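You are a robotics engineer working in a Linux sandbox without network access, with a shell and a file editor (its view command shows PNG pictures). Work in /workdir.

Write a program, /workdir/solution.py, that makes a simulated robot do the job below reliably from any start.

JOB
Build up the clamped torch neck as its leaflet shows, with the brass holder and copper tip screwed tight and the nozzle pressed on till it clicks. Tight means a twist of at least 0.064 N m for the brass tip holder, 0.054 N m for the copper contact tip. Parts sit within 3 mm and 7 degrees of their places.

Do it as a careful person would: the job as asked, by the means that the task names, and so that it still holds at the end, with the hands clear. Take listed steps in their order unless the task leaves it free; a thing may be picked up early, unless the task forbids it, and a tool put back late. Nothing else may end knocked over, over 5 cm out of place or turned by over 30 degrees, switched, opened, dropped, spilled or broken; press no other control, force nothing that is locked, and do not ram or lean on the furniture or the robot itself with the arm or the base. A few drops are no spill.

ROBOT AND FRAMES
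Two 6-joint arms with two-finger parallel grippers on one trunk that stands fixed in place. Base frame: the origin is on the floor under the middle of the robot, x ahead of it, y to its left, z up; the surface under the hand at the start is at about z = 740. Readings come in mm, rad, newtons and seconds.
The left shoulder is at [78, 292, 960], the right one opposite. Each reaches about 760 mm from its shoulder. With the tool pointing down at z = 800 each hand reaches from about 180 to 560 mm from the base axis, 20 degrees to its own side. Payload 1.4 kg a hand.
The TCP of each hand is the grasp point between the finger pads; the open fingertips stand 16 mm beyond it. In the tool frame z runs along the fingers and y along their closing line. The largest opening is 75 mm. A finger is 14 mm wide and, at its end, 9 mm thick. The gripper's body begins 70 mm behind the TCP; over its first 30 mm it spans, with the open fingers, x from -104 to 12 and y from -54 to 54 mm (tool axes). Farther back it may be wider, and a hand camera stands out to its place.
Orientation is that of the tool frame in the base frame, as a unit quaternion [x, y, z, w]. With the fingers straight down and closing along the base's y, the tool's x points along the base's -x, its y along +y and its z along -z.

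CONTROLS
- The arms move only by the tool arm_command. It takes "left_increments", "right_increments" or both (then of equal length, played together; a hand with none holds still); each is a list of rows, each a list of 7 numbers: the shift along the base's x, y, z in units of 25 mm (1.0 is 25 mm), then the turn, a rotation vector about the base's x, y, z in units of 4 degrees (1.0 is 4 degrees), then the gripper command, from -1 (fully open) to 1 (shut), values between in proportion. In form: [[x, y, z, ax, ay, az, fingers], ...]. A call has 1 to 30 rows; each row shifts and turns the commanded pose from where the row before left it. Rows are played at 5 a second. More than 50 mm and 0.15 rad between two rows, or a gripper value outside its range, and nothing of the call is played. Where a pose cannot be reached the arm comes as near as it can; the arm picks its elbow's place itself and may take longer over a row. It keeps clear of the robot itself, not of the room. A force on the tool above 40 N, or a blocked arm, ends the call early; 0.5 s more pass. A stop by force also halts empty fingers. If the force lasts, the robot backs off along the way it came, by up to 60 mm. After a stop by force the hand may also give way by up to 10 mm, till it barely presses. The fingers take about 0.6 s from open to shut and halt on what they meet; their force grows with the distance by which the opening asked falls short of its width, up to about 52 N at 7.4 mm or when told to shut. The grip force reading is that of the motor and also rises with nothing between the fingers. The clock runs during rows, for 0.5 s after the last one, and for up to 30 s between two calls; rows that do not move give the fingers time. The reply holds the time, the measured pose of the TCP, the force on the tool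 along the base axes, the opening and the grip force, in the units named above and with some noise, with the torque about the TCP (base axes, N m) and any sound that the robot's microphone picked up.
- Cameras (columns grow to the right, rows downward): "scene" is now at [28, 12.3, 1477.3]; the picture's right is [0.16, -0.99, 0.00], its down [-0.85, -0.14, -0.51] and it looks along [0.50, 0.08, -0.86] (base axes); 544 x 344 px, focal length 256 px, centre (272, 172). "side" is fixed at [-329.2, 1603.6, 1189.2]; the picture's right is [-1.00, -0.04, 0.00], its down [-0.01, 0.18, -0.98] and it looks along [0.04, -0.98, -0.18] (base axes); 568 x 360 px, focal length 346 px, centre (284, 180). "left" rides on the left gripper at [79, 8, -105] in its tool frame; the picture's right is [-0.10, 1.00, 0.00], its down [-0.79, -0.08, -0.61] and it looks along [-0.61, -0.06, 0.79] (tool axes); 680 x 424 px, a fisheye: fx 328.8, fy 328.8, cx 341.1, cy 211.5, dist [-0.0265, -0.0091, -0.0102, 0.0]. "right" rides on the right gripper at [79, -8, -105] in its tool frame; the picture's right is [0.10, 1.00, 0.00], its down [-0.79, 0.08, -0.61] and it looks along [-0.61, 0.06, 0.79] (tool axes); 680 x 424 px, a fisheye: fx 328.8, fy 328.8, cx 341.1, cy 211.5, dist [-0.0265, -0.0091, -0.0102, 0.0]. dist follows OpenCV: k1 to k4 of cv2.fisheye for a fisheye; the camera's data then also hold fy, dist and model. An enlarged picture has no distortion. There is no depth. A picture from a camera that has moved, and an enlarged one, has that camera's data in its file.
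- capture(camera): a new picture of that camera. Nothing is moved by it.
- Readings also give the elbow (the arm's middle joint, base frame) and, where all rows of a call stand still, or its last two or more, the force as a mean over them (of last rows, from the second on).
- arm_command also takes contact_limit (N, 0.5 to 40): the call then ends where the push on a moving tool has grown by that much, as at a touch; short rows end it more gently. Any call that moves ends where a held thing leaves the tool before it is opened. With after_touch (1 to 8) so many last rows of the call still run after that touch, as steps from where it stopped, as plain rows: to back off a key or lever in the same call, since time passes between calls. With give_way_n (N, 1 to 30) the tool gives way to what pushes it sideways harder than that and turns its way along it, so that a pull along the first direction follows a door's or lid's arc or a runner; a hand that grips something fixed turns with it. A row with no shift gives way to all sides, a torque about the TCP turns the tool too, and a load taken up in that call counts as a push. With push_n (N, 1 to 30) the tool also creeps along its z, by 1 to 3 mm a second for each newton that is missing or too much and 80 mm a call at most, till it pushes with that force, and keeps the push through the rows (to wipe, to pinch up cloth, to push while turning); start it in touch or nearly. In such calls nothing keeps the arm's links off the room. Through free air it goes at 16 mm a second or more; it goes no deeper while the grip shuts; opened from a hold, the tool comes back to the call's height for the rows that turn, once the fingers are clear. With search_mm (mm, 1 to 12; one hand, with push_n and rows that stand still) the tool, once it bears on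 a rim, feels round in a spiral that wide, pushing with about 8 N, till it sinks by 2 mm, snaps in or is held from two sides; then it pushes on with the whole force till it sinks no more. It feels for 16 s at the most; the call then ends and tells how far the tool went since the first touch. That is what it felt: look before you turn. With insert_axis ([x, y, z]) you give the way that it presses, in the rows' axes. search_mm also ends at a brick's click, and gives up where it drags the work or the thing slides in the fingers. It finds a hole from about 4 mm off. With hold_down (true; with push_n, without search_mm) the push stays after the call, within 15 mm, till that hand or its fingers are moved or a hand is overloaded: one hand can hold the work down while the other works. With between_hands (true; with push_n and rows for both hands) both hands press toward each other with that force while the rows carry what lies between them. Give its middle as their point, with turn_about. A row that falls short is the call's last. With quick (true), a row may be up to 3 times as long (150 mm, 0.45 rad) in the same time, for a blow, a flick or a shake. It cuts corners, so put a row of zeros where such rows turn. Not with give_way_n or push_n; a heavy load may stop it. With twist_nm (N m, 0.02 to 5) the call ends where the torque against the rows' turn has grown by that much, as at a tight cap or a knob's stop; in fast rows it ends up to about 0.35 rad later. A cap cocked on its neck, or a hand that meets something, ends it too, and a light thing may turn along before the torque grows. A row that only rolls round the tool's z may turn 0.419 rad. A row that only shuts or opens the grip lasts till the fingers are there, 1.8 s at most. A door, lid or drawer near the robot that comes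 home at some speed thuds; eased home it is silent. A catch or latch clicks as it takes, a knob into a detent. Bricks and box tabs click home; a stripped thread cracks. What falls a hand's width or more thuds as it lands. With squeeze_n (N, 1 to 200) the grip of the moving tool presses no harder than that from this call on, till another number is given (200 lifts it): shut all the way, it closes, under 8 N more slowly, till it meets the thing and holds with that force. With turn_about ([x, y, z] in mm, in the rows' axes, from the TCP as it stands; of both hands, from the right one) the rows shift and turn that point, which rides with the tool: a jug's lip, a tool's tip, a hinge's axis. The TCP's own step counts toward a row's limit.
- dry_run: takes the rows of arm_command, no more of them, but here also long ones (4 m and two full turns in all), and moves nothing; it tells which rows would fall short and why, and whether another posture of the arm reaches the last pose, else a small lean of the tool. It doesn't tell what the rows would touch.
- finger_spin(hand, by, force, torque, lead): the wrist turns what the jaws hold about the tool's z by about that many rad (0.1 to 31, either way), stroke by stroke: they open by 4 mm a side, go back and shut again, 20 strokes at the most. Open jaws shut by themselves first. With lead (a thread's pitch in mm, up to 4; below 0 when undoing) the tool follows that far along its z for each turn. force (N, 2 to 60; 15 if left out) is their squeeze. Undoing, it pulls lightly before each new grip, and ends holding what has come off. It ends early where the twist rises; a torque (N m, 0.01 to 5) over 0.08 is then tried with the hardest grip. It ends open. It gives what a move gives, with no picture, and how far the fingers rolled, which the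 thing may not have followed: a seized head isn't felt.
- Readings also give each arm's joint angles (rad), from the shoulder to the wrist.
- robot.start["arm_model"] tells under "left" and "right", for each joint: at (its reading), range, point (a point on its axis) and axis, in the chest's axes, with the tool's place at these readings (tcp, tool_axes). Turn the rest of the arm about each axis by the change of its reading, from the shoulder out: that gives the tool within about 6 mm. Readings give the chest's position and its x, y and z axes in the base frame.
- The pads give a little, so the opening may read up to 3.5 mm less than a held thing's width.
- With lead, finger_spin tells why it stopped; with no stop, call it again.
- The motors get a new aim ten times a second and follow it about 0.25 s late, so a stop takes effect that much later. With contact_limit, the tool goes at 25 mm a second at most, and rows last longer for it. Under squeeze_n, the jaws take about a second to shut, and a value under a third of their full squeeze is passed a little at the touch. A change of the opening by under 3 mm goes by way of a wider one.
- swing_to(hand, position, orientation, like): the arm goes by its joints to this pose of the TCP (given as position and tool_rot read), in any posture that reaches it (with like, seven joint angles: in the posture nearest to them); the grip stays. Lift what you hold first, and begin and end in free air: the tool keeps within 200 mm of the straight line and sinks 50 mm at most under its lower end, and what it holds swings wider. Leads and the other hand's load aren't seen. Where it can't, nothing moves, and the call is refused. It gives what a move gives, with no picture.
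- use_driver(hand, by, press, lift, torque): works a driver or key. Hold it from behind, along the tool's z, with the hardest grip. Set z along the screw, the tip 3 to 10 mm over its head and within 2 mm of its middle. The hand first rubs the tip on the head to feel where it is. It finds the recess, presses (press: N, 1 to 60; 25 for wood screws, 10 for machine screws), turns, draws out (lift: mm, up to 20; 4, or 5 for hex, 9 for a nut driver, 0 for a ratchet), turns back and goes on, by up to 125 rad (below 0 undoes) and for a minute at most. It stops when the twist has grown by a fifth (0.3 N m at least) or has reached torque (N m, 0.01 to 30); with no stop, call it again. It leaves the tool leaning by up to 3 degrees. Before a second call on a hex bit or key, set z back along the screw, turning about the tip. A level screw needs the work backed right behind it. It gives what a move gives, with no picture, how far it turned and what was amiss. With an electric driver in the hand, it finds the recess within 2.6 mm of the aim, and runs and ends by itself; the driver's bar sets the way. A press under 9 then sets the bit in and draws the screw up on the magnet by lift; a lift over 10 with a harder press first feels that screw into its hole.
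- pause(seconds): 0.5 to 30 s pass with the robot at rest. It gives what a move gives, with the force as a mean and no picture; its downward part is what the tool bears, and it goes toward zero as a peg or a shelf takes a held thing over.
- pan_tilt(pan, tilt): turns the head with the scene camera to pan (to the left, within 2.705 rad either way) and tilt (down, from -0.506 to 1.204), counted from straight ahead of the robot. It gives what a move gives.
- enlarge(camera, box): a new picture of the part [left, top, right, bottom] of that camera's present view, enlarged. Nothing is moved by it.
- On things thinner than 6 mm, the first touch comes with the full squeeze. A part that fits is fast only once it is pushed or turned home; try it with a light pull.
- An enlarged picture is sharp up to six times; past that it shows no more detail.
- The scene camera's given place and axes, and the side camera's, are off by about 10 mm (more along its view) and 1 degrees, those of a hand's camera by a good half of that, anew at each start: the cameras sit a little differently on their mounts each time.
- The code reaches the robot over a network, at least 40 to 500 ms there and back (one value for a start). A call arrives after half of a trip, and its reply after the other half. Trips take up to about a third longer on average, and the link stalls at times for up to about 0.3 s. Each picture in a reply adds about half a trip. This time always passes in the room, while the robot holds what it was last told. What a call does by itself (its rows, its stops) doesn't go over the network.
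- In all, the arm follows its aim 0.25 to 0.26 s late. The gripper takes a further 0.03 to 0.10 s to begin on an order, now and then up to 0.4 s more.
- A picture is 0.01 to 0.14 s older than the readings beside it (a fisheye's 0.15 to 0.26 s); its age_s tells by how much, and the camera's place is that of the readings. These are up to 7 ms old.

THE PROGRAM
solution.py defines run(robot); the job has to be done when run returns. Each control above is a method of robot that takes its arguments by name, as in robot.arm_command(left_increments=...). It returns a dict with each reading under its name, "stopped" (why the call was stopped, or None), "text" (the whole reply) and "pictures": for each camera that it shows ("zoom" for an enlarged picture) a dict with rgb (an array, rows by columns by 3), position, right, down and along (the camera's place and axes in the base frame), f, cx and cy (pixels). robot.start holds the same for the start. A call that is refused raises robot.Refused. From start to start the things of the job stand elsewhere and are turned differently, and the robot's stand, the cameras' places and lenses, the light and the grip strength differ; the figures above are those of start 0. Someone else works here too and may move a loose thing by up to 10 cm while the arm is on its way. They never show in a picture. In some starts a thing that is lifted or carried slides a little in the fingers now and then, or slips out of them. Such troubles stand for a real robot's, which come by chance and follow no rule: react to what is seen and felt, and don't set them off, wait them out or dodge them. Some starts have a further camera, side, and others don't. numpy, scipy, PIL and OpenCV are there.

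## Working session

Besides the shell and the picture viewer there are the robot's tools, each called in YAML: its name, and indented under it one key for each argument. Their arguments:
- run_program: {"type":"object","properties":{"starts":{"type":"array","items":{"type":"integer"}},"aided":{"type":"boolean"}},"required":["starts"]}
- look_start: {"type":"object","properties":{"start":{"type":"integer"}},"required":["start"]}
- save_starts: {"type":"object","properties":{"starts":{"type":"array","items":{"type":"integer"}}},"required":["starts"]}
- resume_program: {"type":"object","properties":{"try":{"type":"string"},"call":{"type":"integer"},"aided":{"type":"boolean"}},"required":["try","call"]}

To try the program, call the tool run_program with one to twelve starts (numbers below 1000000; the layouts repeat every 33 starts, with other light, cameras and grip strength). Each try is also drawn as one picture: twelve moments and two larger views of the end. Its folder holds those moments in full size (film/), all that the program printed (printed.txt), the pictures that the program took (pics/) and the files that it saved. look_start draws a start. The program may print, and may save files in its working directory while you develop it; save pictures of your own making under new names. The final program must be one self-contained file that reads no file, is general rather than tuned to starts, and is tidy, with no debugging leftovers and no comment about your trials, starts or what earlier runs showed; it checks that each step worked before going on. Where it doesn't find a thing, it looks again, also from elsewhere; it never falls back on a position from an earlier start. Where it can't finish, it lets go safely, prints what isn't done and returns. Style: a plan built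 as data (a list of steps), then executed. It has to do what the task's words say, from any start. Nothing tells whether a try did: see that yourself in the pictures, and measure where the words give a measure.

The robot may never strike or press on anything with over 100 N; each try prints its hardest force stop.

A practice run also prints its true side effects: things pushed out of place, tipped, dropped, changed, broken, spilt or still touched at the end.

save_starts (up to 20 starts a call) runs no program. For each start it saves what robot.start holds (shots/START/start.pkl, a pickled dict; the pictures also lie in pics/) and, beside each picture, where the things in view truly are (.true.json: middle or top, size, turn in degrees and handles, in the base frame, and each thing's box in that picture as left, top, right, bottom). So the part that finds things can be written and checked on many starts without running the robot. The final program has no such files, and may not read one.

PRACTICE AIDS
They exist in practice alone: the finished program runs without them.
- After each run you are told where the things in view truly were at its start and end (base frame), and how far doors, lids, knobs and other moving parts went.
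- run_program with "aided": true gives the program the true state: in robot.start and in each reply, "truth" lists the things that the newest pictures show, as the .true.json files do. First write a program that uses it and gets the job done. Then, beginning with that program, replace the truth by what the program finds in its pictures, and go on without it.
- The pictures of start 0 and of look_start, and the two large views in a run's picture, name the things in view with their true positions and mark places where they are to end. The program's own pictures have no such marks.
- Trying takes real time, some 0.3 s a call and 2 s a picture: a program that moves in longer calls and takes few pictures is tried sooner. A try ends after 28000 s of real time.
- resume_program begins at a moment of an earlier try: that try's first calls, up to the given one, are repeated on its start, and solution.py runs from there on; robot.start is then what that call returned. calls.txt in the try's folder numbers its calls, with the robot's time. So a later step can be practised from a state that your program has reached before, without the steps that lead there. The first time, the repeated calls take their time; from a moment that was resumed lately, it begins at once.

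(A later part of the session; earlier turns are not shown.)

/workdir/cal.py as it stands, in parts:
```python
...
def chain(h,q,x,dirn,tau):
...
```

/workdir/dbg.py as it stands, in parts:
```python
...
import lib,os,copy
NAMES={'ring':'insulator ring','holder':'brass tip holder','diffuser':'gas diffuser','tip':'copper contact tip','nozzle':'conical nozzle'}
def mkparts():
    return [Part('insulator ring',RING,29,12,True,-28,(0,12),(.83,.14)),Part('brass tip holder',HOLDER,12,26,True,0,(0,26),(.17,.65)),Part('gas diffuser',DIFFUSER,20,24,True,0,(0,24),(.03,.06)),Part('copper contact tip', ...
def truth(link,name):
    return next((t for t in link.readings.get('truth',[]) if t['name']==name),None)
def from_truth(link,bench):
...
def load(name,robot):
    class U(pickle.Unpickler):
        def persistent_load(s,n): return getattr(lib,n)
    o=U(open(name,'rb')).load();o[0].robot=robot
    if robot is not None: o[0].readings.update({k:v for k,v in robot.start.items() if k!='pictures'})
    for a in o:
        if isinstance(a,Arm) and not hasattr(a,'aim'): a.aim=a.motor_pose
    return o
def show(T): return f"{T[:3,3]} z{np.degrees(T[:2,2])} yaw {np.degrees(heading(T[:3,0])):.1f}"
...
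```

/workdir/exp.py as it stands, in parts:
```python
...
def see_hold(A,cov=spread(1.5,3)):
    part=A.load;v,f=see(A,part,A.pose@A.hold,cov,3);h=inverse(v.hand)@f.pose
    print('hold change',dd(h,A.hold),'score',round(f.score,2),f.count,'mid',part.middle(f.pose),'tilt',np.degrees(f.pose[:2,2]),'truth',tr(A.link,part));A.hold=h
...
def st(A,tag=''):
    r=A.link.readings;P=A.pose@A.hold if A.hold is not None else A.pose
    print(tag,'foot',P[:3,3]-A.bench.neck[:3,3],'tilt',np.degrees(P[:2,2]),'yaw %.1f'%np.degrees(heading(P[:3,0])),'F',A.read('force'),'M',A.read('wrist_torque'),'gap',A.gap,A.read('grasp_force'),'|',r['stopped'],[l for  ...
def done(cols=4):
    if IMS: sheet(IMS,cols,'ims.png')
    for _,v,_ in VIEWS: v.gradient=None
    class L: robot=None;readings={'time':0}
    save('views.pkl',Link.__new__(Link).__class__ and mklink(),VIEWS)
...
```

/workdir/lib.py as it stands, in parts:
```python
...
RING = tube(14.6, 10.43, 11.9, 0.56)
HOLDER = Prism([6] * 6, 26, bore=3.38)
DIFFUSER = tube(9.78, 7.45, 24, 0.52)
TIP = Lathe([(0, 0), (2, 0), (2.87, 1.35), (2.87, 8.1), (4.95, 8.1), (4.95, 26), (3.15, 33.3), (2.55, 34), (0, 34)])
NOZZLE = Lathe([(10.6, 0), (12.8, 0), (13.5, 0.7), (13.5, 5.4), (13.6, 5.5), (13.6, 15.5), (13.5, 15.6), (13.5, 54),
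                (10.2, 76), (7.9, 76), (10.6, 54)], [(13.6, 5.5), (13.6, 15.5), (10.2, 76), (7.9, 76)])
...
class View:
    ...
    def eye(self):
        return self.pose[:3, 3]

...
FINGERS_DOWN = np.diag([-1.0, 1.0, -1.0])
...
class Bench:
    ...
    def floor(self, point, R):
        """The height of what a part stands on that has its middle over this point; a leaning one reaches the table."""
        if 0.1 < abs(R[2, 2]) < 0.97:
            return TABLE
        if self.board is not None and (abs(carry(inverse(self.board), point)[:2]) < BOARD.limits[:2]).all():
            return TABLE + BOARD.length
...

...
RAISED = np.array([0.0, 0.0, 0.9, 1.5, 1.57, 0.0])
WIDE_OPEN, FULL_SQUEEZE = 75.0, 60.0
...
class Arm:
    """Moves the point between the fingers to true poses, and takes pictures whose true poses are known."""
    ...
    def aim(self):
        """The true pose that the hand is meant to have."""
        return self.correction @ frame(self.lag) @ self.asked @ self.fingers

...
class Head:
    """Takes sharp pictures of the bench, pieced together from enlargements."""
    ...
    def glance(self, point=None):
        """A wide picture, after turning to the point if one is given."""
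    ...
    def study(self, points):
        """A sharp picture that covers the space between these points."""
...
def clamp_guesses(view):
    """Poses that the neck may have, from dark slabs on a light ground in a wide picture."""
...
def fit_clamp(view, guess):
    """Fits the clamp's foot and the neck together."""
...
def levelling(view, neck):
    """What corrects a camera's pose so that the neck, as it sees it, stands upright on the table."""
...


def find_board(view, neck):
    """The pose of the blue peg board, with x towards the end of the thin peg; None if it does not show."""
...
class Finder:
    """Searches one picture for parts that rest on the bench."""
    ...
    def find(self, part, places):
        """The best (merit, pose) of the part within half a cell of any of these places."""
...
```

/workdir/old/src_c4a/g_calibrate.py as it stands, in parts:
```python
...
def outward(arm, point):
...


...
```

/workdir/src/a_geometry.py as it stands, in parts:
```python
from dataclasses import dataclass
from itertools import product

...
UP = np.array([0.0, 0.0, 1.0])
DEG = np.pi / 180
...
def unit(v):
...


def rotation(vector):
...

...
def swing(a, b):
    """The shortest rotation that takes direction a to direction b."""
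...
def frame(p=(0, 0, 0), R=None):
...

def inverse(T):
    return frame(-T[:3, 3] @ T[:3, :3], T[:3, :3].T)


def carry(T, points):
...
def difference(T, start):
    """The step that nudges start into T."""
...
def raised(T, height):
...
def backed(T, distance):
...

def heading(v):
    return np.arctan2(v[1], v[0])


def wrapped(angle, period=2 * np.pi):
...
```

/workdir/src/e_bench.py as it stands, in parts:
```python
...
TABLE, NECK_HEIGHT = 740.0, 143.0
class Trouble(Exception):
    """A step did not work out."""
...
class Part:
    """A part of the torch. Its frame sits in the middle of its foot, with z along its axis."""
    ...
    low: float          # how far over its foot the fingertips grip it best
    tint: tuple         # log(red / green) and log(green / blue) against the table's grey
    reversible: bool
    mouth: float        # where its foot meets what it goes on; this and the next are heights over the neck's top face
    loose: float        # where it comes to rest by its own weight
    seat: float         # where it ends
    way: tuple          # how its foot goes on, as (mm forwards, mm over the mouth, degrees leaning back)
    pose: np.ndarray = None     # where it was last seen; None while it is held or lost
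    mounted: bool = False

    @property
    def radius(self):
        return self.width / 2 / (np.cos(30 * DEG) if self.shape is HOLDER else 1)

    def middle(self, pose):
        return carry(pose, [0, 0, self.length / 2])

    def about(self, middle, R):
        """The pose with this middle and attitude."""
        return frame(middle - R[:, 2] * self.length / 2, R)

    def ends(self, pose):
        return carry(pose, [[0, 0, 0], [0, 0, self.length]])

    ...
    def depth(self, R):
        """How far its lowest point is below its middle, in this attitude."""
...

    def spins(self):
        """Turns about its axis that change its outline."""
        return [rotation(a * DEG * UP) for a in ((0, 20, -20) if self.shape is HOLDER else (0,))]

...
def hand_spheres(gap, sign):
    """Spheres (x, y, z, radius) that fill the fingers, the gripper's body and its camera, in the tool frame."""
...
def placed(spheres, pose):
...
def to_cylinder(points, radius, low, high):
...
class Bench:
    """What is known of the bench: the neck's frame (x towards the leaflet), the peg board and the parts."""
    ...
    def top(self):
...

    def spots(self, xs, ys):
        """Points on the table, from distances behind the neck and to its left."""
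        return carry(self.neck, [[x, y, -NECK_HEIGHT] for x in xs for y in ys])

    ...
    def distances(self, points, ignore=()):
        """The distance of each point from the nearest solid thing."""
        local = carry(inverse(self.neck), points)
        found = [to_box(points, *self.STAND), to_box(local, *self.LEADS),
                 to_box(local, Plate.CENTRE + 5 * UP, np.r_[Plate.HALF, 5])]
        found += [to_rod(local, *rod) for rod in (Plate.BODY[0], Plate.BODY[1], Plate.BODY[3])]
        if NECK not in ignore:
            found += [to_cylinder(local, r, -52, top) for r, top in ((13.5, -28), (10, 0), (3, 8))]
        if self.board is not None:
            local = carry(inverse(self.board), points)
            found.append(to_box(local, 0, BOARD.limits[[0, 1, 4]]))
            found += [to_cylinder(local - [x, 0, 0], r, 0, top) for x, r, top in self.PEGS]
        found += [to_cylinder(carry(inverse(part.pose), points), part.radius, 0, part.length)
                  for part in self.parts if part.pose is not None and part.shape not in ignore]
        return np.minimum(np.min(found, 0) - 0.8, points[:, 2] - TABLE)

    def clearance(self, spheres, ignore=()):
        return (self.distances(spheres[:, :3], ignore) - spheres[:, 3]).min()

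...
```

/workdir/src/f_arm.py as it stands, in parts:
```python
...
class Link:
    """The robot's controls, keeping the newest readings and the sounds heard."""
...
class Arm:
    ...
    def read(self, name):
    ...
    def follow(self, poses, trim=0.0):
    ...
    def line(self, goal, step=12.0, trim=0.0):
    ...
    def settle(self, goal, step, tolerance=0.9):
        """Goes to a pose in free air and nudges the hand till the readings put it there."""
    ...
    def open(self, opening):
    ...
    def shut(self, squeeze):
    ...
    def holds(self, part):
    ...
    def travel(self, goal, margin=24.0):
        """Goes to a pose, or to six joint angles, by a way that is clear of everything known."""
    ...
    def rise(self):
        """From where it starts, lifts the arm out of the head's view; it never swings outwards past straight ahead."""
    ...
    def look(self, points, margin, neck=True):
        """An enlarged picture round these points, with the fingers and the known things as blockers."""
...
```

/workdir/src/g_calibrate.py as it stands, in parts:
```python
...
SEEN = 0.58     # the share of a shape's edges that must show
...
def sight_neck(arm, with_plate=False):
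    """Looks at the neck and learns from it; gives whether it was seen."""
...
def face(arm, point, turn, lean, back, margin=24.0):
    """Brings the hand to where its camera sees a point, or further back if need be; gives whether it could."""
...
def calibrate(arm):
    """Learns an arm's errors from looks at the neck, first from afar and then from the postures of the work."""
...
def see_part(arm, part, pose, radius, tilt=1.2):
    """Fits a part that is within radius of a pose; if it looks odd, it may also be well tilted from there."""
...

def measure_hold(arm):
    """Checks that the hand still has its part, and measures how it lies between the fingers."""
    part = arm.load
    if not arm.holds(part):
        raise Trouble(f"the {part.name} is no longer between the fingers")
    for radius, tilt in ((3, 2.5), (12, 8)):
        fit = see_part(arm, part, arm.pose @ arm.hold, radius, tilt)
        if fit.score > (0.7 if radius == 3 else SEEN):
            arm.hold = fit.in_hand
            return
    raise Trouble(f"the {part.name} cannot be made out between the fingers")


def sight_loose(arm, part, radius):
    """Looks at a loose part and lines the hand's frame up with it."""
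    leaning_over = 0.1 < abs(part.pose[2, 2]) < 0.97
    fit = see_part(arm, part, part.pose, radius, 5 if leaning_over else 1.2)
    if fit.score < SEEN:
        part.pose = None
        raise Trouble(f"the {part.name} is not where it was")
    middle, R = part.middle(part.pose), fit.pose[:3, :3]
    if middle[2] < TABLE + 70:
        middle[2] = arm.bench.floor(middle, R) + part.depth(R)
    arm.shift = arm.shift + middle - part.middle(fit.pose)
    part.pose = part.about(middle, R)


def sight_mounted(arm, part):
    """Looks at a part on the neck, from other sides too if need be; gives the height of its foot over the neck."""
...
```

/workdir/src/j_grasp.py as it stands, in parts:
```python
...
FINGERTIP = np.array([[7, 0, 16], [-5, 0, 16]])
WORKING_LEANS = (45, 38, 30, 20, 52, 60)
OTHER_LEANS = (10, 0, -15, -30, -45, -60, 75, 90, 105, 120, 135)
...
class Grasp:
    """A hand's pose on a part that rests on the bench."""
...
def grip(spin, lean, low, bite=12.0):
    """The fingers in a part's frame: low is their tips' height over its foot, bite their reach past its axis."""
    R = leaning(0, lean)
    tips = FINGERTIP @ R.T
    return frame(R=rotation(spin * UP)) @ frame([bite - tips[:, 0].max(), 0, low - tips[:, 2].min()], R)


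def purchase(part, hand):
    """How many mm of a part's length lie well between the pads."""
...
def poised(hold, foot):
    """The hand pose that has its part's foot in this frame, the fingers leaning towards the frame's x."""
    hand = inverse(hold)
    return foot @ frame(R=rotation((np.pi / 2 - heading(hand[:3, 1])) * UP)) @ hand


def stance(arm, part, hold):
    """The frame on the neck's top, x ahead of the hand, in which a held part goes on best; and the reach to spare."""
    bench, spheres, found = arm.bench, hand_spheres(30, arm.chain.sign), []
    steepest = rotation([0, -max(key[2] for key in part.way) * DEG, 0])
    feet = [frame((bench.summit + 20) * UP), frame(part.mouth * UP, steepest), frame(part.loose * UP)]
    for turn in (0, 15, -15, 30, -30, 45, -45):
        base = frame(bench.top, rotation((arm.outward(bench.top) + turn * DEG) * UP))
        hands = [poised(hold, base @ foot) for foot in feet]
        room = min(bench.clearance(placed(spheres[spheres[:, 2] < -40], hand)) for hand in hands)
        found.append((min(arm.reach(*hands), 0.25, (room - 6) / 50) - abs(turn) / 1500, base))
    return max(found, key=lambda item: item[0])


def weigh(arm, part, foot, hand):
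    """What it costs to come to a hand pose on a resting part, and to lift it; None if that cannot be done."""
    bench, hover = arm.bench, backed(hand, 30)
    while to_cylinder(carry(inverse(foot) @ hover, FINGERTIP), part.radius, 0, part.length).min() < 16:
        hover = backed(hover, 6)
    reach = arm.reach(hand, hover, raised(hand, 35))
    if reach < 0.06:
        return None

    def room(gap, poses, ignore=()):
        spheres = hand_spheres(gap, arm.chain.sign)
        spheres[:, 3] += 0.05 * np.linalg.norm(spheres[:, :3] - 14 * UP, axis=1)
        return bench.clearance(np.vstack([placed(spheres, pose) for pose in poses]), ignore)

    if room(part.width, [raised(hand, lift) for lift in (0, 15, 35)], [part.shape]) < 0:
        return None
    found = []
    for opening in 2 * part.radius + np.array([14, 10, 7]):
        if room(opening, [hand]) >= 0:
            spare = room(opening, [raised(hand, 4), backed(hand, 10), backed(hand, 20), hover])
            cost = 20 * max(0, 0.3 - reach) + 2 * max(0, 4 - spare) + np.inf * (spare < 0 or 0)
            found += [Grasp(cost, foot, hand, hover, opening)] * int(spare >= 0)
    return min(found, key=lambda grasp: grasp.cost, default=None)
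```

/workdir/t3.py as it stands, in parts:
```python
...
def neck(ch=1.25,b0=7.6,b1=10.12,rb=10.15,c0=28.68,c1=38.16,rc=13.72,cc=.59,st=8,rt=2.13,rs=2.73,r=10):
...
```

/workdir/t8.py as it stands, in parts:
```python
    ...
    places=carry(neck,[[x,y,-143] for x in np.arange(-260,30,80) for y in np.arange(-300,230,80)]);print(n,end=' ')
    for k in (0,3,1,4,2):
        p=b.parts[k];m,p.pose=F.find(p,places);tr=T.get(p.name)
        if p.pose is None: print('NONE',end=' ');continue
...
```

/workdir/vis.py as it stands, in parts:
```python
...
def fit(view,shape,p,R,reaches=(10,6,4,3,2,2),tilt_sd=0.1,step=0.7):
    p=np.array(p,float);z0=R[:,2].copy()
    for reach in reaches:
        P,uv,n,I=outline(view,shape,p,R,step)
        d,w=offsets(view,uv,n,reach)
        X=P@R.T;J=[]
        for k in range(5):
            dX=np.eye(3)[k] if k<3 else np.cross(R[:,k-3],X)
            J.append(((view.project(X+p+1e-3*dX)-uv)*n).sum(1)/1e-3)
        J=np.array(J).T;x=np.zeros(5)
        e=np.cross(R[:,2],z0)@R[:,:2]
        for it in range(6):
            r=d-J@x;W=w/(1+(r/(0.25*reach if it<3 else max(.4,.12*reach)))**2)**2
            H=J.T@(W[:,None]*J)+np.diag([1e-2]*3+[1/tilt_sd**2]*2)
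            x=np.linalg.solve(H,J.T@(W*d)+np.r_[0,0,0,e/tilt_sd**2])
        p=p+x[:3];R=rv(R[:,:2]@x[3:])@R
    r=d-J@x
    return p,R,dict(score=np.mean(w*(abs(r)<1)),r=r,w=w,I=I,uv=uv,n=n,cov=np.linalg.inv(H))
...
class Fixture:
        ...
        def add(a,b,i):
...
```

```bash
cd /workdir && python - <<'E'
p='src/a_geometry.py';s=open(p).read()
s=s.replace('''from dataclasses import dataclass
''','''from dataclasses import dataclass, field
''')
s=s.replace('''def heading(v)''','''def angle_between(A, B):
    return np.arccos(np.clip(((A[:3, :3] * B[:3, :3]).sum() - 1) / 2, -1, 1))


def heading(v)''')
s=s.replace('''def inverse(T)''','''def spun(angle, p=(0, 0, 0)):
    return frame(p, rotation(angle * UP))


def inverse(T)''')
open(p,'w').write(s)

p='src/e_bench.py';s=open(p).read()
s=s.replace('''    mounted: bool = False
''','''    mounted: bool = False
    tried: list = field(default_factory=list)   # hand poses with which it has been fetched
''')
s=s.replace('''    def spins(self):''','''    def level(self, R):
        """The attitude made exactly upright or exactly lying, if it nearly is."""
        axis = R[:, 2]
        if 0.1 < abs(axis[2]) < 0.99:
            return R
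        return swing(axis, unit(axis * ([0, 0, 1] if abs(axis[2]) > 0.5 else [1, 1, 0]))) @ R

    def spins(self):''')
s=s.replace('''    def spots(self''','''    @property
    def summit(self):
        """How high the neck's stud, or the highest part on it, stands over its top face."""
        return max([8.0] + [part.loose + part.length for part in self.parts if part.mounted])

    def spots(self''')
s=s.replace('''from the nearest solid thing."""''','''from the nearest solid thing other than the table."""''')
s=s.replace('''        return np.minimum(np.min(found, 0) - 0.8, points[:, 2] - TABLE)
''','''        return np.min(found, 0) - 0.8
''')
s=s.replace('''        return (self.distances(spheres[:, :3], ignore) - spheres[:, 3]).min()''','''        return (np.minimum(self.distances(spheres[:, :3], ignore), spheres[:, 2] - TABLE) - spheres[:, 3]).min()''')
open(p,'w').write(s)
p='src/g_calibrate.py';s=open(p).read()
s=s.replace("middle, R = part.middle(part.pose), fit.pose[:3, :3]","middle, R = part.middle(part.pose), part.level(fit.pose[:3, :3])")
open(p,'w').write(s)

p='src/j_grasp.py';s=open(p).read()
s=s[:s.index("def weigh")]
s=s.replace('''    return frame(R=rotation(spin * UP)) @ frame([bite''','''    return spun(spin) @ frame([bite''').replace("foot @ frame(R=rotation((np.pi / 2 - heading(hand[:3, 1])) * UP)) @ hand","foot @ spun(np.pi / 2 - heading(hand[:3, 1])) @ hand").replace("frame(bench.top, rotation((arm.outward(bench.top) + turn * DEG) * UP))","spun(arm.outward(bench.top) + turn * DEG, bench.top)")
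s=s.replace('''"""The frame on the neck's top, x ahead of the hand, in which a held part goes on best; and the reach to spare."""''','''"""The reach that an arm has to spare in putting a held part on, and the best frame for it on the neck's top."""''')
s+='''def weigh(arm, part, foot, hand, cost=0.0):
    """The grasp with this hand pose on a resting part; None if the hand cannot come in, or not lift the part."""
    def room(gap, poses, ignore=()):
        spheres = hand_spheres(gap, arm.chain.sign)
        spheres[:, 3] += 0.05 * np.linalg.norm(spheres[:, :3] - 14 * UP, axis=1)
        return arm.bench.clearance(np.vstack([placed(spheres, pose) for pose in poses]), ignore)

    if hand[2, 2] > -0.45 or arm.reach(hand) < SPARE_REACH:
        return None
    if room(part.width, [raised(hand, lift) for lift in (0, 15, 35)], [part.shape]) < 0:
        return None
    hover = backed(hand, 30)
    while to_cylinder(carry(inverse(foot) @ hover, FINGERTIP), part.radius, 0, part.length).min() < 16:
        hover = backed(hover, 6)
    reach, found = arm.reach(hand, hover, raised(hand, 35)), []
    for opening in 2 * part.radius + np.array([14, 10, 7]):
        spare = room(opening, [raised(hand, 4), backed(hand, 10), backed(hand, 20), hover])
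        if reach > SPARE_REACH and min(spare, room(opening, [hand])) >= 0:
            found.append(Grasp(cost + 20 * max(0, 0.3 - reach) + 3 * max(0, 4 - spare), foot, hand, hover, opening))
    return min(found, key=lambda grasp: grasp.cost, default=None)


def best_grasp(arm, part, pose, leans, near=None):
    """The cheapest grasp with any of these leans, given with their costs; the hand should be turned like near."""
    feet = [pose] + part.reversible * [pose @ frame(part.length * UP, FINGERS_DOWN)]
    options = []
    for lean, higher, bite in product(leans, (0, 1.2, 3, 7, 14, 28), (12, 8, 5.5, 4.2)):
        held = grip(0, lean * DEG, part.low + higher, bite)
        length = purchase(part, held)
        for foot, spin in product(feet, np.arange(0, 360, 15) * DEG):
            hand = foot @ spun(spin) @ held
            if length > 3 and hand[2, 2] < -0.45:
                cost = leans[lean] + higher / 3 + (12 - bite) / 4 + max(0, 8 - length)
                cost += 5 * abs(wrapped(spin - 30 * DEG, 60 * DEG)) * (part.shape is HOLDER)
                cost += 0 if near is None else 4 * angle_between(hand, near)
                cost += sum(3 * np.exp(-(angle_between(hand, other) / 0.4) ** 2) for other in part.tried)
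                options.append((cost, foot, hand))
    best = None
    for cost, foot, hand in sorted(options, key=lambda option: option[0]):
        if best is not None and cost >= best.cost:
            break
        grasp = weigh(arm, part, foot, hand, cost)
        if grasp is not None and (best is None or grasp.cost < best.cost):
            best = grasp
    return best


def direct_grasp(arm, part, pose, near=None):
    """The best grasp with which an arm can take a part straight on to the neck."""
    spare = {lean: stance(arm, part, inverse(grip(0, lean * DEG, part.low)))[0] for lean in WORKING_LEANS}
    leans = {lean: abs(lean - 45) / 5 + 30 * max(0, 0.2 - reach) for lean, reach in spare.items() if reach > SPARE_REACH}
    return best_grasp(arm, part, pose, leans, near)


def free_spots(bench, part):
    """Open places on the table, well apart from one another; the roomiest first."""
    spots = bench.spots(range(-220, -55, 10), range(-230, 190, 10))
    room = bench.distances(spots + 10 * UP, [part.shape])
    merit, found = np.minimum(room, 45) - 0.02 * np.linalg.norm(spots - bench.top, axis=1), []
    for k in np.argsort(-merit):
        if room[k] > part.radius + 18 and all(np.linalg.norm(spots[k] - spot) > 60 for spot in found):
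            found.append(spots[k])
    return found


def resting_place(arm, part, hold, good=lambda foot: True):
    """The grasp with which a held part can be left at a good place on the table; standing, if that can be done."""
    spots = free_spots(arm.bench, part)
    lying = [spun(angle * DEG)[:3, :3] @ rotation([0, np.pi / 2, 0]) for angle in range(0, 360, 45)]
    for R, spot in product([np.eye(3)] + lying, spots):
        foot = part.about(spot + part.depth(R) * UP, R)
        if arm.bench.clearance(placed(part.spheres(), raised(foot, 8)), [part.shape]) > 6:
            feet = [foot @ spun(spin * DEG) for spin in range(0, 360, 15)]
            found = [grasp for grasp in (weigh(arm, part, turn, turn @ inverse(hold)) for turn in feet) if grasp]
            if found and good(foot):
                return min(found, key=lambda grasp: grasp.cost)
    return None


def plan_fetch(arms, part, choice, near=None):
    """Which arm of a choice takes a part, with which grasp, and where it has to change its grip, if it has to."""
    found = [(grasp.cost + 5 * (not arm.calibrated) + 2 * arms.index(arm), arm, grasp)
             for arm in choice if (grasp := direct_grasp(arm, part, part.pose, near))]
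    if found:
        return *min(found, key=lambda item: item[0])[1:], None
    for lean in WORKING_LEANS + OTHER_LEANS:
        found += [(grasp.cost, arm, grasp) for arm in choice if (grasp := best_grasp(arm, part, part.pose, {lean: 0}, near))]
    for _, arm, grasp in sorted(found, key=lambda item: item[0]):
        place = resting_place(arm, part, inverse(grasp.hand) @ grasp.foot,
                              lambda foot: any(direct_grasp(other, part, foot) for other in arms))
        if place is not None:
            return arm, grasp, place
    raise Trouble(f"no grip has been found for the {part.name}")
'''
s=s.replace("WORKING_LEANS = (","SPARE_REACH = 0.06\nWORKING_LEANS = (")
open(p,'w').write(s)
E
cat > src/k_work.py <<'E'


# ---------------------------------------------------------------- handling the parts

# Where a part is aimed at each try to put it on, in mm forwards and to the left
AIMS = ((0, 0), (0, 0), (1.5, 0), (-1.5, 0), (0, 1.3), (0, -1.3), (3, 0), (-3, 0), (1.5, 2.4), (1.5, -2.4), (-1.5, 2.4),
        (-1.5, -2.4))


def pick_up(arms, arm, part, grasp, place):
    """Looks at a part from close by, grips it and lifts it; gives where it has to be set down on the way, if it has to."""
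    arm.shift = np.zeros(3)
    try:
        for _ in range(3):
            arm.opening = grasp.opening
            arm.travel(grasp.hover)
            sight_loose(arm, part, 16)
            former, (_, grasp, place) = grasp, plan_fetch(arms, part, [arm], grasp.hand)
            if angle_between(former.hand, grasp.hand) < 20 * DEG:
                break
        else:
            raise Trouble(f"it is not clear how the {part.name} lies")
    finally:
        part.tried.append(grasp.hand)
    part.pose, arm.opening = grasp.foot, grasp.opening
    arm.line(grasp.hover, 8, trim=0.5)
    arm.line(backed(grasp.hand, 14), 6, trim=0.5)
    sight_loose(arm, part, 5)
    arm.line(backed(grasp.hand, 5), 3, trim=0.5)
    arm.settle(grasp.hand, 2)
    arm.shut(FULL_SQUEEZE)
    arm.load, arm.hold, part.pose = part, inverse(grasp.hand) @ part.pose, None
    arm.line(raised(grasp.hand, 35), 6, trim=0.5)
    measure_hold(arm)
    return place


def set_down(arm, place):
    """Lowers the held part at a place till the table takes it, and leaves it there."""
    part, arm.shift = arm.load, np.zeros(3)
    arm.travel(raised(place.hand, 35))
    if not arm.holds(part):
        raise Trouble(f"the {part.name} is no longer between the fingers")
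    if see_hold(arm):
        place.hand = place.foot @ spun(spin_between(place.foot, place.hand @ arm.hold)) @ inverse(arm.hold)
    arm.settle(raised(place.hand, 12), 4)
    for height in np.arange(10.5, -14, -1.5):
        arm.line(raised(place.hand, height), 1.5)
        if arm.pose[2, 3] - arm.aim[2, 3] > 3:
            break
    arm.line(raised(place.hand, arm.pose[2, 3] - place.hand[2, 3] - 0.5), 1.5)
    arm.open(place.opening)
    part.pose = place.foot
    arm.line(backed(arm.aim, 10 + np.linalg.norm(difference(place.hover, place.hand)[:3])), 5, trim=0.5)


def take_bearings(arm):
    sight_neck(arm)
    measure_hold(arm)


def put_on(arm):
    """Feels the held part on to the neck, lowers it till it rests and lets go."""
    part, bench, arm.shift = arm.load, arm.bench, np.zeros(3)
    reach, base = stance(arm, part, arm.hold)
    if reach < 0 or purchase(part, inverse(arm.hold)) < 2:
        raise Trouble(f"the {part.name} lies badly in the fingers")

    def at(forward, height, tilt=0.0, left=0.0):
        return poised(arm.hold, base @ frame([forward, left, part.mouth + height], rotation([0, -tilt * DEG, 0])))

    def foot():
        return (inverse(base) @ arm.pose @ arm.hold)[:3, 3] - part.mouth * UP

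    arm.travel(at(0, bench.summit + 20 - part.mouth))
    for height in (bench.summit + 8 - part.mouth, 9):
        take_bearings(arm)
        arm.line(at(0, height), 4, trim=0.5)
    rest = part.loose - part.mouth
    for ahead, left in AIMS:
        way = np.add(part.way, [ahead, 0, 0])
        arm.line(at(*way[0] + [0, 4, 0], left), 3, trim=0.5)
        take_bearings(arm)
        arm.line(at(*way[0], left), 1.2, trim=np.array([0.5, 0.5, 0.9, 0.5, 0.5, 0.5]))
        arm.follow([at(*key, left) for a, b in zip(way, way[1:])
                    for key in np.linspace(a, b, int(max(abs(b - a) / [1.2, 1.2, 2.5])) + 2)[1:]])
        if foot()[2] < way[-1, 1] / 2 + 0.5 and np.hypot(*foot()[:2]) < 5:
            arm.follow([at(0, height) for height in np.linspace(way[-1, 1], rest, int(abs(rest - way[-1, 1]) / 2) + 2)])
            measure_hold(arm)
            if foot()[2] < min(rest + 5, rest / 2):
                break
        forward, left, _ = foot()
        arm.line(at(forward, 8, 0, left), 2)
    else:
        raise Trouble(f"the {part.name} does not go on")
    part.pose = spun(heading((arm.pose @ arm.hold)[:3, 0]), bench.top + part.loose * UP)
    part.mounted = True
    arm.open(2 * part.radius + 14)
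    arm.line(backed(arm.aim, 45), 6, trim=0.5)
    sight_mounted(arm, part)


class Wrench:
    """A hand at a part on the neck; it turns about the neck's axis."""
    SWEEP = 40 * DEG

    def __init__(self, arm, part, higher, sweep=SWEEP):
        self.arm, self.part, self.low, self.height = arm, part, part.low + higher, part.pose[2, 3] - arm.bench.top[2]
        spheres, found = hand_spheres(30, arm.chain.sign), []
        for self.lean, self.centre in product((45, 40, 50, 55, 60), arm.outward(arm.bench.top) + np.arange(-20, 21, 10) * DEG):
            hands = [self.hand(angle) for angle in (-sweep, 0, sweep)]
            room = min(arm.bench.clearance(placed(spheres[spheres[:, 2] < -40], hand)) for hand in hands)
            found.append((min(arm.reach(*hands), 0.2, (room - 6) / 50) - abs(self.lean - 45) / 200, self.lean, self.centre))
        _, self.lean, self.centre = max(found)
        self.angle, self.opening = 0.0, 2 * part.radius + 12
        arm.opening, arm.shift = self.opening, np.zeros(3)

    def hand(self, angle, down=0.0):
        foot = frame(self.arm.bench.top + (self.height - down) * UP)
        return foot @ grip(self.centre + angle, self.lean * DEG, self.low)

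    def sight(self):
        """Measures the part, and leaves the open fingers round it; gives how far it is over its seat."""
        if np.linalg.norm(difference(self.arm.aim, self.hand(self.angle))[:3]) > 8:
            self.arm.travel(backed(self.hand(self.angle), 45))
        self.height = sight_mounted(self.arm, self.part)
        if angle_between(self.arm.aim, self.hand(self.angle)) > 5 * DEG:
            self.arm.travel(backed(self.hand(self.angle), 45))
        self.arm.line(self.hand(self.angle), 5, trim=0.5)
        return self.height - self.part.seat

    def turn(self, angle, down=0.0, trim=0.0):
        angles = np.linspace(self.angle, angle, int(abs(angle - self.angle) / (5.1 * DEG)) + 2)[1:]
        self.angle = angle
        self.arm.follow([self.hand(step, down) for step in angles], trim)

    def twist(self):
        """The torque on the hand about the neck's axis, in N m."""
        lever = (self.arm.pose[:3, 3] - self.arm.bench.top) / 1000
        return self.arm.read("wrist_torque")[2] + np.cross(lever, self.arm.read("force"))[2]

    def stroke(self, start, squeeze, give=np.inf):
        """Grips at an angle, turns clockwise till the stroke ends or the jaws are forced apart by give, and opens."""
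        self.turn(start, trim=0.5)
        if squeeze:
            self.arm.shut(squeeze)
            if not self.arm.holds(self.part):
                raise Trouble(f"the fingers have missed the {self.part.name}")
        end, gaps, twists = max(start - 60 * DEG, -self.SWEEP), [self.arm.gap], []
        for angle in np.linspace(start, end, int((start - end) / (15.1 * DEG)) + 2)[1:]:
            self.turn(angle, down=1.5)
            gaps.append(self.arm.gap)
            twists.append(self.twist())
            if gaps[-1] - min(gaps) > give:
                break
        self.arm.open(self.opening)
        return twists, gaps[-1] - min(gaps) > give

    def leave(self):
        self.arm.line(backed(self.arm.aim, 45), 6, trim=0.5)


def screw_by_flats(arm, part, tight):
    """Screws a hexagon on till it forces the jaws apart and no longer follows them."""
    wrench, before = Wrench(arm, part, 0), None
    for _ in range(16):
        left, yaw = wrench.sight(), heading(part.pose[:3, 0])
        if before is not None and abs(wrapped(yaw - before, 60 * DEG)) < 5 * DEG and left < 1.0:
            return wrench.leave()
        start = wrapped(yaw + 20 * DEG - wrench.centre, 60 * DEG) + 10 * DEG
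        for count in range(6):
            twists, resisted = wrench.stroke(start, 20, give=0.5)
            if resisted:
                break
            start = wrench.angle + 60 * DEG
        before = yaw if resisted and count == 0 else None
    raise Trouble(f"the {part.name} does not come tight")


def screw_by_friction(arm, part, tight):
    """Screws a round part on till it no longer sinks, and the hardest grip slips on it with twist to spare."""
    wrench = Wrench(arm, part, 3)
    left = wrench.sight()
    for _ in range(9):
        twists = [wrench.stroke(30 * DEG, FULL_SQUEEZE)[0] for _ in range(6)]
        before, left = left, wrench.sight()
        if before - left < 0.45 and left < 1.2:
            idle = [wrench.stroke(30 * DEG, 0)[0] for _ in range(3)]
            twist = np.mean(twists) - np.mean(idle)
            print(f"twist on the {part.name}: {twist:.3f} N m")
            if twist > tight:
                return wrench.leave()
    raise Trouble(f"the {part.name} does not come tight")


def press_home(arm, part):
    """Pushes a part down till it clicks."""
    wrench = Wrench(arm, part, 8, sweep=0.0)
    for _ in range(4):
        if wrench.sight() < (1.5 if "snap" in arm.link.heard else 0.5):
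            return wrench.leave()
        arm.shut(FULL_SQUEEZE)
        arm.link.heard, idle = "", arm.read("force")[2]
        for down in np.arange(2, wrench.height - part.seat + 24, 2):
            arm.line(wrench.hand(0, down), 1)
            if "snap" in arm.link.heard or arm.read("force")[2] - idle > 28:
                break
        arm.line(wrench.hand(0, wrench.hand(0)[2, 3] - arm.pose[2, 3]), 3)
        arm.open(wrench.opening)
        wrench.height = part.seat
        part.pose = raised(part.pose, arm.bench.top[2] + part.seat - part.pose[2, 3])
    raise Trouble(f"the {part.name} does not click home")
E
cat > src/l_job.py <<'E'


# ---------------------------------------------------------------- the job

HOOK_ON = ((-3.5, 4, 15), (-3.5, -1.5, 15), (-0.5, -3, 15), (1.5, -4, 14), (1, -6.5, 6), (0.3, -9, 1))
SLIDE_IN = ((-2, 3, 0), (-2, -1, 0), (1.5, -2, 0), (0.5, -3, 0), (0, -6, 0))
HOOK_OVER = ((-2.5, 4, 10), (-2.5, -1.2, 10), (-0.5, -2.5, 10), (1.5, -3.5, 9), (1, -6.5, 4), (0.3, -9, 1))


def torch_parts():
    """The parts, those that are easiest to tell in a picture first."""
    return [
        Part("insulator ring", RING, 29, 12, (0, 12), 0.8, (0.83, 0.14), True, 0, -28, -28, HOOK_ON),
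        Part("copper contact tip", TIP, 10, 34, (8, 27), 11, (0.56, 0.46), False, 26, 21, 18, SLIDE_IN),
        Part("brass tip holder", HOLDER, 12, 26, (0, 26), 9, (0.17, 0.65), True, 7.85, 3, 0, SLIDE_IN),
        Part("nozzle", NOZZLE, 27, 76, (0, 54), 16, None, False, 24, -5, -16, HOOK_OVER),
        Part("gas diffuser", DIFFUSER, 20, 24, (0, 24), 4, (0.03, 0.06), True, 26, 0, 0, HOOK_ON)]


class Job:
    """The robot at the bench."""
    FOUND = 0.55
    NEAR, WIDE = (range(-260, 0, 80), range(-300, 200, 80)), (range(-260, 160, 80), range(-620, 280, 80))

    def __init__(self, robot):
        self.link, self.bench = Link(robot), Bench(torch_parts())
        self.head, self.arms = Head(self.link), [Arm(self.link, side, self.bench) for side in ("left", "right")]

    def survey(self):
        """Raises the arms out of the head's view, and finds the neck and the parts."""
        bench, head = self.bench, self.head
        for arm in self.arms:
            arm.rise()
        for point in (None, [500, 0, TABLE], [400, 450, TABLE], [400, -450, TABLE]):
            for guess in clamp_guesses(head.glance(point)):
                head.glance(carry(guess, [-90, -50, -NECK_HEIGHT]))
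                fit = fit_clamp(head.study(carry(guess, list(product((-70, 70), (-200, 60), (-150, 30))))), guess)
                if fit.score > 0.7:
                    head.error = levelling(head.wide, fit.pose)
                    bench.neck = head.error @ fit.pose
                    self.arms.sort(key=lambda arm: np.linalg.norm(bench.top - arm.chain.shoulder))
                    return self.look_over(self.NEAR)
        raise Trouble("the clamped neck is not in sight")

    def look_over(self, area):
        """Finds the peg board and the loose parts in an area, with the head."""
        bench, places = self.bench, self.bench.spots(*area)
        self.head.glance()
        view = self.head.study(np.vstack([places + corner for corner in product((-50, 50), (-50, 50), (0, 60))]))
        board = find_board(view, bench.neck)
        bench.board = bench.board if board is None else board
        finder = Finder(view, bench)
        for part in bench.parts:
            if not part.mounted:
                merit, pose = finder.find(part, places)
                part.pose = pose if merit > self.FOUND else part.pose

    def search(self, part):
        """Looks for a lost part with the head, and then from above with the hands' cameras."""
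        self.rest()
        self.look_over(self.WIDE)
        for spot in self.bench.spots((-190, -30), (-40, 150, -230, -420)):
            if part.pose is not None:
                return
            arm = self.take(min(self.arms, key=lambda arm: np.linalg.norm(spot - arm.chain.shoulder)))
            if face(arm, spot, 0, -10, 150):
                places = spot + list(product((-80, 0, 80), (-80, 0, 80), (0,)))
                merit, pose = Finder(arm.look(places, 40), self.bench).find(part, places)
                part.pose = pose if merit > self.FOUND else None
        if part.pose is None:
            raise Trouble(f"the {part.name} is nowhere to be seen")

    def rest(self, but=None):
        for arm in self.arms:
            if arm is not but:
                arm.rest()

    def take(self, arm):
        """Makes an arm ready for work, with the other one out of its way."""
        self.rest(but=arm)
        if not arm.calibrated:
            calibrate(arm)
        return arm

    def mount(self, part):
        """Fetches a part, changing the grip on the table if need be, and puts it on the neck."""
        for _ in range(3):
            if part.pose is None:
                self.search(part)
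            arm, grasp, place = plan_fetch(self.arms, part, self.arms)
            place = pick_up(self.arms, self.take(arm), part, grasp, place)
            if place is None:
                return put_on(arm)
            set_down(arm, place)
        raise Trouble(f"no good grip has been found on the {part.name}")

    def recover(self):
        """After trouble, gets the hands empty and clear."""
        for arm in self.arms:
            if arm.load is not None and arm.holds(arm.load):
                arm.line(raised(arm.aim, 40), 5, trim=0.5)
                place = resting_place(arm, arm.load, arm.hold)
                if place is None:
                    raise Trouble(f"there is no place to put the {arm.load.name} down")
                set_down(arm, place)
            elif abs(arm.q - RAISED)[1:].max() > 0.1:
                arm.open(max(arm.opening, arm.gap + 12))
                arm.line(backed(arm.aim, 40), 6, trim=0.5)

    def do(self, name, fasten=None, *arguments):
        part = next(part for part in self.bench.parts if part.name == name)
        if not part.mounted:
            self.mount(part)
        if fasten:
            fasten(self.take(self.arms[0]), part, *arguments)

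    def attempt(self, action, *arguments):
        """Carries out a step, beginning anew after trouble; gives whether it was done."""
        for count in range(6):
            try:
                if count and self.bench.neck is not None:
                    self.recover()
                action(self, *arguments)
                return True
            except Trouble as trouble:
                print(f"Trouble: {trouble}.")
        return False


PLAN = [
    ("find the neck and the parts", Job.survey),
    ("slide the insulator ring over the neck", Job.do, "insulator ring"),
    ("set the brass tip holder on the stud", Job.do, "brass tip holder"),
    ("screw the brass tip holder tight", Job.do, "brass tip holder", screw_by_flats, 0.064),
    ("slide the gas diffuser over the holder", Job.do, "gas diffuser"),
    ("set the copper contact tip in the holder", Job.do, "copper contact tip"),
    ("screw the copper contact tip tight", Job.do, "copper contact tip", screw_by_friction, 0.054),
    ("slide the nozzle over the tip", Job.do, "nozzle"),
    ("press the nozzle on till it clicks", Job.do, "nozzle", press_home),
    ("take the hands away", Job.rest)]


def run(robot):
    job = Job(robot)
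    for index, (words, *step) in enumerate(PLAN):
        if not job.attempt(*step):
            job.attempt(Job.recover)
            job.attempt(Job.rest)
            print("Not done:", "; ".join(step[0] for step in PLAN[index:]))
            return
        print("Done:", words)
E
python - <<'E'
p='/workdir/src/g_calibrate.py';s=open(p).read()
a=s.index("def measure_hold");b=s.index("def sight_loose")
s=s[:a]+'''def see_hold(arm):
    """Measures how the held part lies between the fingers; gives whether it was seen."""
    for radius, tilt, enough in ((3, 2.5, 0.7), (12, 8, SEEN)):
        fit = see_part(arm, arm.load, arm.pose @ arm.hold, radius, tilt)
        if fit.score > enough:
            arm.hold = fit.in_hand
            return True
    return False


def measure_hold(arm):
    if not arm.holds(arm.load):
        raise Trouble(f"the {arm.load.name} is not between the fingers")
    if not see_hold(arm):
        raise Trouble(f"the {arm.load.name} cannot be made out between the fingers")


'''+s[b:]
open(p,'w').write(s)
p='/workdir/src/k_work.py';s=open(p).read()
s=s.replace('''    if see_hold(arm):
        place.hand = place.foot @ spun(spin_between(place.foot, place.hand @ arm.hold)) @ inverse(arm.hold)
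''','''    see_hold(arm)
    R = (place.hand @ arm.hold)[:3, :3]
    place.foot = frame(place.foot[:3, 3], swing(R[:, 2], place.foot[:3, 2]) @ R)
    place.hand = place.foot @ inverse(arm.hold)
''')
open(p,'w').write(s)
p='/workdir/dbg.py';s=open(p).read()
a=s.index("def mkparts");b=s.index("def truth")
s=s[:a]+"mkparts=torch_parts\n"+s[b:]
s=s.replace("    return next((t for t in link.readings.get('truth',[]) if t['name']==name),None)","    return next((t for t in link.readings.get('truth',[]) if name in t['name']),None)")
s=s.replace("""    for a in o:
        if isinstance(a,Arm) and not hasattr(a,'aim'): a.aim=a.motor_pose
""","")
open(p,'w').write(s)
p='/workdir/t8.py';s=open(p).read()
s=s.replace("for k in (0,3,1,4,2)","for k in range(5)").replace("T.get(p.name)","T.get(p.name) or T.get('conical '+p.name)")
open(p,'w').write(s)
E
./mk.sh && python t8.py
```

```text
0 | 0.99   1   1  -0 t 0/ 0 | 0.98   0  -1  -0 t 0/ 0 | 0.80   1  -1  -0 t 0/ 0 | 0.86   0   1   0 t 1/ 0 | 0.88   1   0   0 t 1/ 0 5.2s
1 | 0.98   0  -1  -0 t 0/ 0 | 0.96  -0  -3   0 t 0/ 0 | 0.79  -0   0   0 t 0/ 0 | 0.94  -0   1   0 t 0/ 0 | 0.90   1  -0   0 t 0/ 0 4.8s
2 | 0.99  -0  -0   0 t 0/ 0 | 0.95  -0   1  -0 t 0/ 0 | 0.81   1  -2   0 t 0/ 0 | 0.98   1  -0   0 t 0/ 0 | 0.96   0  -2   0 t 0/ 0 4.4s
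3 | 1.00   2   0  -0 t 0/ 0 | 0.98   1  -0   0 t 0/ 0 | 1.00   1   0  -0 t 0/ 0 | 0.94   2   1  -0 t 0/ 0 | 0.89   2   0  -0 t 1/ 0 3.8s
5 | 1.00   1   0  -0 t 0/ 0 | 0.97   0  -2   0 t 0/ 0 | 0.89   1  -1   0 t 0/ 0 | 0.88  -0  -1   0 t 0/ 0 | 0.93   1  -1   0 t 0/ 0 4.8s
6 | 0.82   0  -1  -0 t44/44 | 0.97   1  -2  -0 t 0/ 0 | 0.75   1  -0   0 t 0/ 0 | 0.95  -0   1   0 t 0/ 0 | 0.86   0  -0  -0 t 1/ 0 7.7s
8 | 0.82   0  -1   0 t37/37 | 1.00   1  -1  -0 t 0/ 0 | 0.87   1  -2   0 t 0/ 0 | 0.94   2  -1   0 t 0/ 0 | 0.66   1  -1  -0 t91/90 23.3s
9 | 0.98   1  -1  -0 t 0/ 0 | 0.96   1  -1  -0 t 0/ 0 | 0.92   0  -2   0 t 0/ 0 | 0.88   1  -1  -0 t 0/ 0 | 0.94   1  -1   0 t 0/ 0 4.0s
10 | 0.99   0   1  -0 t 0/ 0 | 1.00   0  -1  -0 t 0/ 0 | 0.93   1   0  -0 t 0/ 0 | 0.91   0  -2   0 t 1/ 0 | 0.90   1  -2   0 t 1/ 0 4.4s
11 | 0.99   1  -1  -0 t 1/ 0 | 0.95   0   0   0 t 0/-1 | 0.92   0  -2  -0 t 0/ 0 | 0.94   1  -1  -0 t 0/ 0 | 0.86   1  -1  -0 t 0/ 0 2.9s
12 | 1.00   1  -1  -0 t 1/ 0 | 0.96  -0  -1   0 t 0/ 0 | 0.89   1  -2  -0 t90/90 | 0.95   1  -2   0 t 0/ 0 | 0.89   1  -2   0 t 0/ 0 5.9s
13 | 0.99  -1  -3  -0 t 0/ 0 | 0.97   1  -2  -0 t 0/ 0 | 0.92   1  -2  -0 t 0/ 0 | 0.90  -0  -2   0 t 0/ 0 | 0.84   0  -0  -0 t 1/ 0 3.5s
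14 | 0.99   2  -1  -0 t 1/ 0 | 0.96   2  -0   0 t 0/ 0 | 0.89   0  -1   0 t 0/ 0 | 0.97   1  -1   0 t 0/ 0 | 0.87   1  -1   0 t 1/ 0 3.2s
15 | 0.98   0  -1   0 t 0/ 0 | 0.96   1  -0  -0 t 0/ 0 | 0.78  -0  -1   0 t 0/ 0 | 0.98   1   0  -0 t 0/ 0 | 0.93   1  -1  -0 t 1/ 0 4.6s
16 | 0.99   0   0  -0 t 0/ 0 | 0.76  -1   1  -0 t 0/ 0 | 0.97   1   1   0 t 0/ 0 | 0.87  -0  -0  -0 t 0/ 0 | 0.89  -0   1   0 t 0/ 0 5.1s
17 | 1.00   1  -3  -0 t 0/ 0 | 1.00  -1  -0  -0 t 0/ 0 | 0.96   0   0   0 t 0/ 0 | 0.94  -1  -2  -0 t 0/ 0 | 0.85  -1   0   0 t 1/ 0 4.5s
18 | 0.99   0   0  -0 t 0/ 0 | 0.95   1   0  -0 t 0/ 0 | 0.81   0  -1  -0 t90/90 | 0.95   1  -0   0 t 0/ 0 | 0.87  -0  -2   0 t 1/ 0 4.8s
19 | 0.99   1  -1  -0 t 0/ 0 | 0.95   1  -1  -0 t 0/ 0 | 0.87   1  -1  -0 t 0/ 0 | 0.93   1  -1   0 t 1/ 0 | 0.87   1  -2  -0 t 1/ 0 4.4s
SAVED benches.pkl time 0
```

```bash
cd /workdir && cat > t10.py <<'E'
from dbg import *
import time,sys
B=load('benches.pkl',None)[1]
start=pickle.load(open('shots/0/start.pkl','rb'))
class R: pass
R.start=start
def desc(arm,g,part):
    h=inverse(g.foot)@g.hand;lean=np.degrees(np.arctan2(-h[2,0],-h[2,2]));tips=carry(h,FINGERTIP)
    return f"{arm.side[0]} c{g.cost:.0f} l{lean:.0f} lo{tips[:,2].min():.0f} o{g.opening-2*part.radius:.0f} p{purchase(part,h):.0f}"
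for n,b in B.items():
    if sys.argv[1:] and str(n) not in sys.argv[1:]: continue
    link=Link(R);arms=[Arm(link,s,b) for s in('left','right')];arms.sort(key=lambda a:np.linalg.norm(b.top-a.chain.shoulder));arms[0].calibrated=True
    print(n,arms[0].side[0],'D%.0f'%np.hypot(*(b.top-arms[0].chain.shoulder)[:2]),end=' ');t=time.time()
    for k in (0,2,4,1,3):
        p=b.parts[k];p.pose=p.about(p.middle(p.pose),p.level(p.pose[:3,:3]));m=p.middle(p.pose);m[2]=b.floor(m,p.pose[:3,:3])+p.depth(p.pose[:3,:3]);p.pose=p.about(m,p.pose[:3,:3])
        try:
            arm,g,place=plan_fetch(arms,p,arms);print('|',desc(arm,g,p),'' if place is None else 'RELAY %s'%show(place.foot),end=' ')
        except Trouble as e: print('|',e,end=' ')
        p.pose=raised(b.neck,p.seat);p.mounted=True
    print('%.1fs'%(time.time()-t))
E
python t10.py
```

```text
Traceback (most recent call last):
  File "/workdir/t10.py", line 3, in <module>
    B=load('benches.pkl',None)[1]
      ~~~~^^^^^^^^^^^^^^^^^^^^
  File "/workdir/dbg.py", line 45, in load
    o=U(open(name,'rb')).load();o[0].robot=robot
AttributeError: Can't get attribute 'L' on <module '__main__' from '/workdir/t10.py'>
```

```bash
cd /workdir && sed -i 's/^B=load/class L: pass\nB=load/' t10.py && python t10.py
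```

```text
0 r D564 | r c1 l45 lo1 o14 p8  | r c0 l45 lo9 o14 p11  | r c0 l45 lo4 o14 p14  | r c0 l45 lo11 o14 p10  | r c1 l45 lo16 o14 p29  6.9s
1 l D544 | l c2 l45 lo2 o14 p7  | l c0 l45 lo9 o14 p11  | l c0 l45 lo4 o14 p14  | l c0 l45 lo11 o14 p10  | l c1 l45 lo16 o14 p29  8.2s
2 l D554 | l c1 l45 lo1 o14 p8  | l c0 l45 lo9 o14 p11  | l c0 l45 lo4 o14 p14  | l c0 l45 lo11 o14 p10  | l c1 l45 lo16 o14 p29  7.9s
3 r D567 | r c1 l45 lo1 o14 p8  | r c1 l45 lo9 o14 p11  | r c0 l45 lo4 o14 p14  | r c0 l45 lo11 o14 p10  | r c1 l45 lo16 o14 p29  7.3s
5 l D516 | l c1 l45 lo1 o14 p8  | l c0 l45 lo9 o14 p11  | l c0 l45 lo4 o14 p14  | l c0 l45 lo11 o14 p10  | l c1 l45 lo16 o14 p29  9.4s
6 l D546 | l c6 l60 lo1 o14 p8  | l c0 l45 lo9 o14 p11  | l c2 l38 lo7 o14 p11  | l c0 l45 lo11 o14 p10  | l c1 l45 lo16 o14 p29  9.5s
8 r D519 | r c17 l60 lo1 o7 p7  | r c4 l45 lo12 o14 p8  | r c5 l60 lo4 o14 p13  | r c0 l45 lo11 o14 p10  | r c1 l45 lo16 o14 p29  18.7s
9 r D527 | r c2 l45 lo2 o14 p7  | r c0 l45 lo9 o14 p11  | r c4 l45 lo4 o14 p14  | r c0 l45 lo11 o14 p10  | r c1 l45 lo16 o14 p29  7.9s
10 l D521 | l c1 l45 lo1 o14 p8  | l c0 l45 lo9 o14 p11  | l c0 l45 lo4 o14 p14  | l c0 l45 lo11 o14 p10  | l c1 l45 lo16 o14 p29  6.1s
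11 r D578 | l c2 l45 lo1 o14 p8  | r c0 l45 lo9 o14 p11  | r c0 l45 lo4 o14 p14  | r c5 l52 lo14 o14 p10  | r c1 l45 lo16 o14 p29  8.0s
12 r D513 | r c5 l38 lo1 o14 p8  | r c5 l90 lo9 o14 p13 RELAY [ 355.59 -117.08  746.  ] z[ 0.  57.3] yaw -153.4 | r c3 l45 lo11 o14 p10  | r c0 l45 lo11 o14 p10  | r c1 l45 lo16 o14 p29  65.1s
13 r D428 | r c2 l38 lo1 o14 p8  | r c0 l45 lo9 o14 p11  | r c0 l45 lo4 o14 p14  | r c2 l45 lo14 o14 p7  | r c1 l45 lo16 o14 p29  6.3s
14 r D587 | l c4 l45 lo1 o14 p8  | r c0 l45 lo9 o14 p11  | r c0 l45 lo4 o14 p14  | r c3 l45 lo11 o14 p10  | r c1 l45 lo16 o14 p29  9.5s
15 l D498 | l c1 l45 lo1 o14 p8  | l c0 l45 lo9 o14 p11  | l c0 l45 lo4 o14 p14  | l c0 l45 lo11 o14 p10  | l c1 l45 lo16 o14 p29  7.2s
16 l D377 | l c4 l30 lo1 o14 p8  | l c0 l45 lo9 o14 p11  | l c0 l45 lo4 o14 p14  | l c1 l-15 lo11 o14 p8 RELAY [312.58 459.25 740.  ] z[0. 0.] yaw 60.0 | l c1 l45 lo16 o14 p29  18.4s
17 l D571 | l c6 l45 lo1 o14 p8  | l c0 l45 lo9 o14 p11  | l c1 l45 lo5 o14 p13  | l c0 l45 lo11 o14 p10  | l c1 l45 lo16 o14 p29  6.1s
18 l D500 | l c1 l45 lo1 o14 p8  | l c5 l75 lo9 o14 p14 RELAY [302.79 237.57 746.  ] z[57.3  0. ] yaw 116.6 | l c0 l45 lo4 o14 p14  | l c0 l45 lo11 o14 p10  | l c1 l45 lo16 o14 p29  41.3s
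19 r D573 | r c1 l45 lo1 o14 p8  | r c1 l45 lo9 o14 p11  | r c0 l45 lo4 o14 p14  | r c0 l45 lo11 o14 p10  | r c1 l45 lo16 o14 p29  9.2s
```

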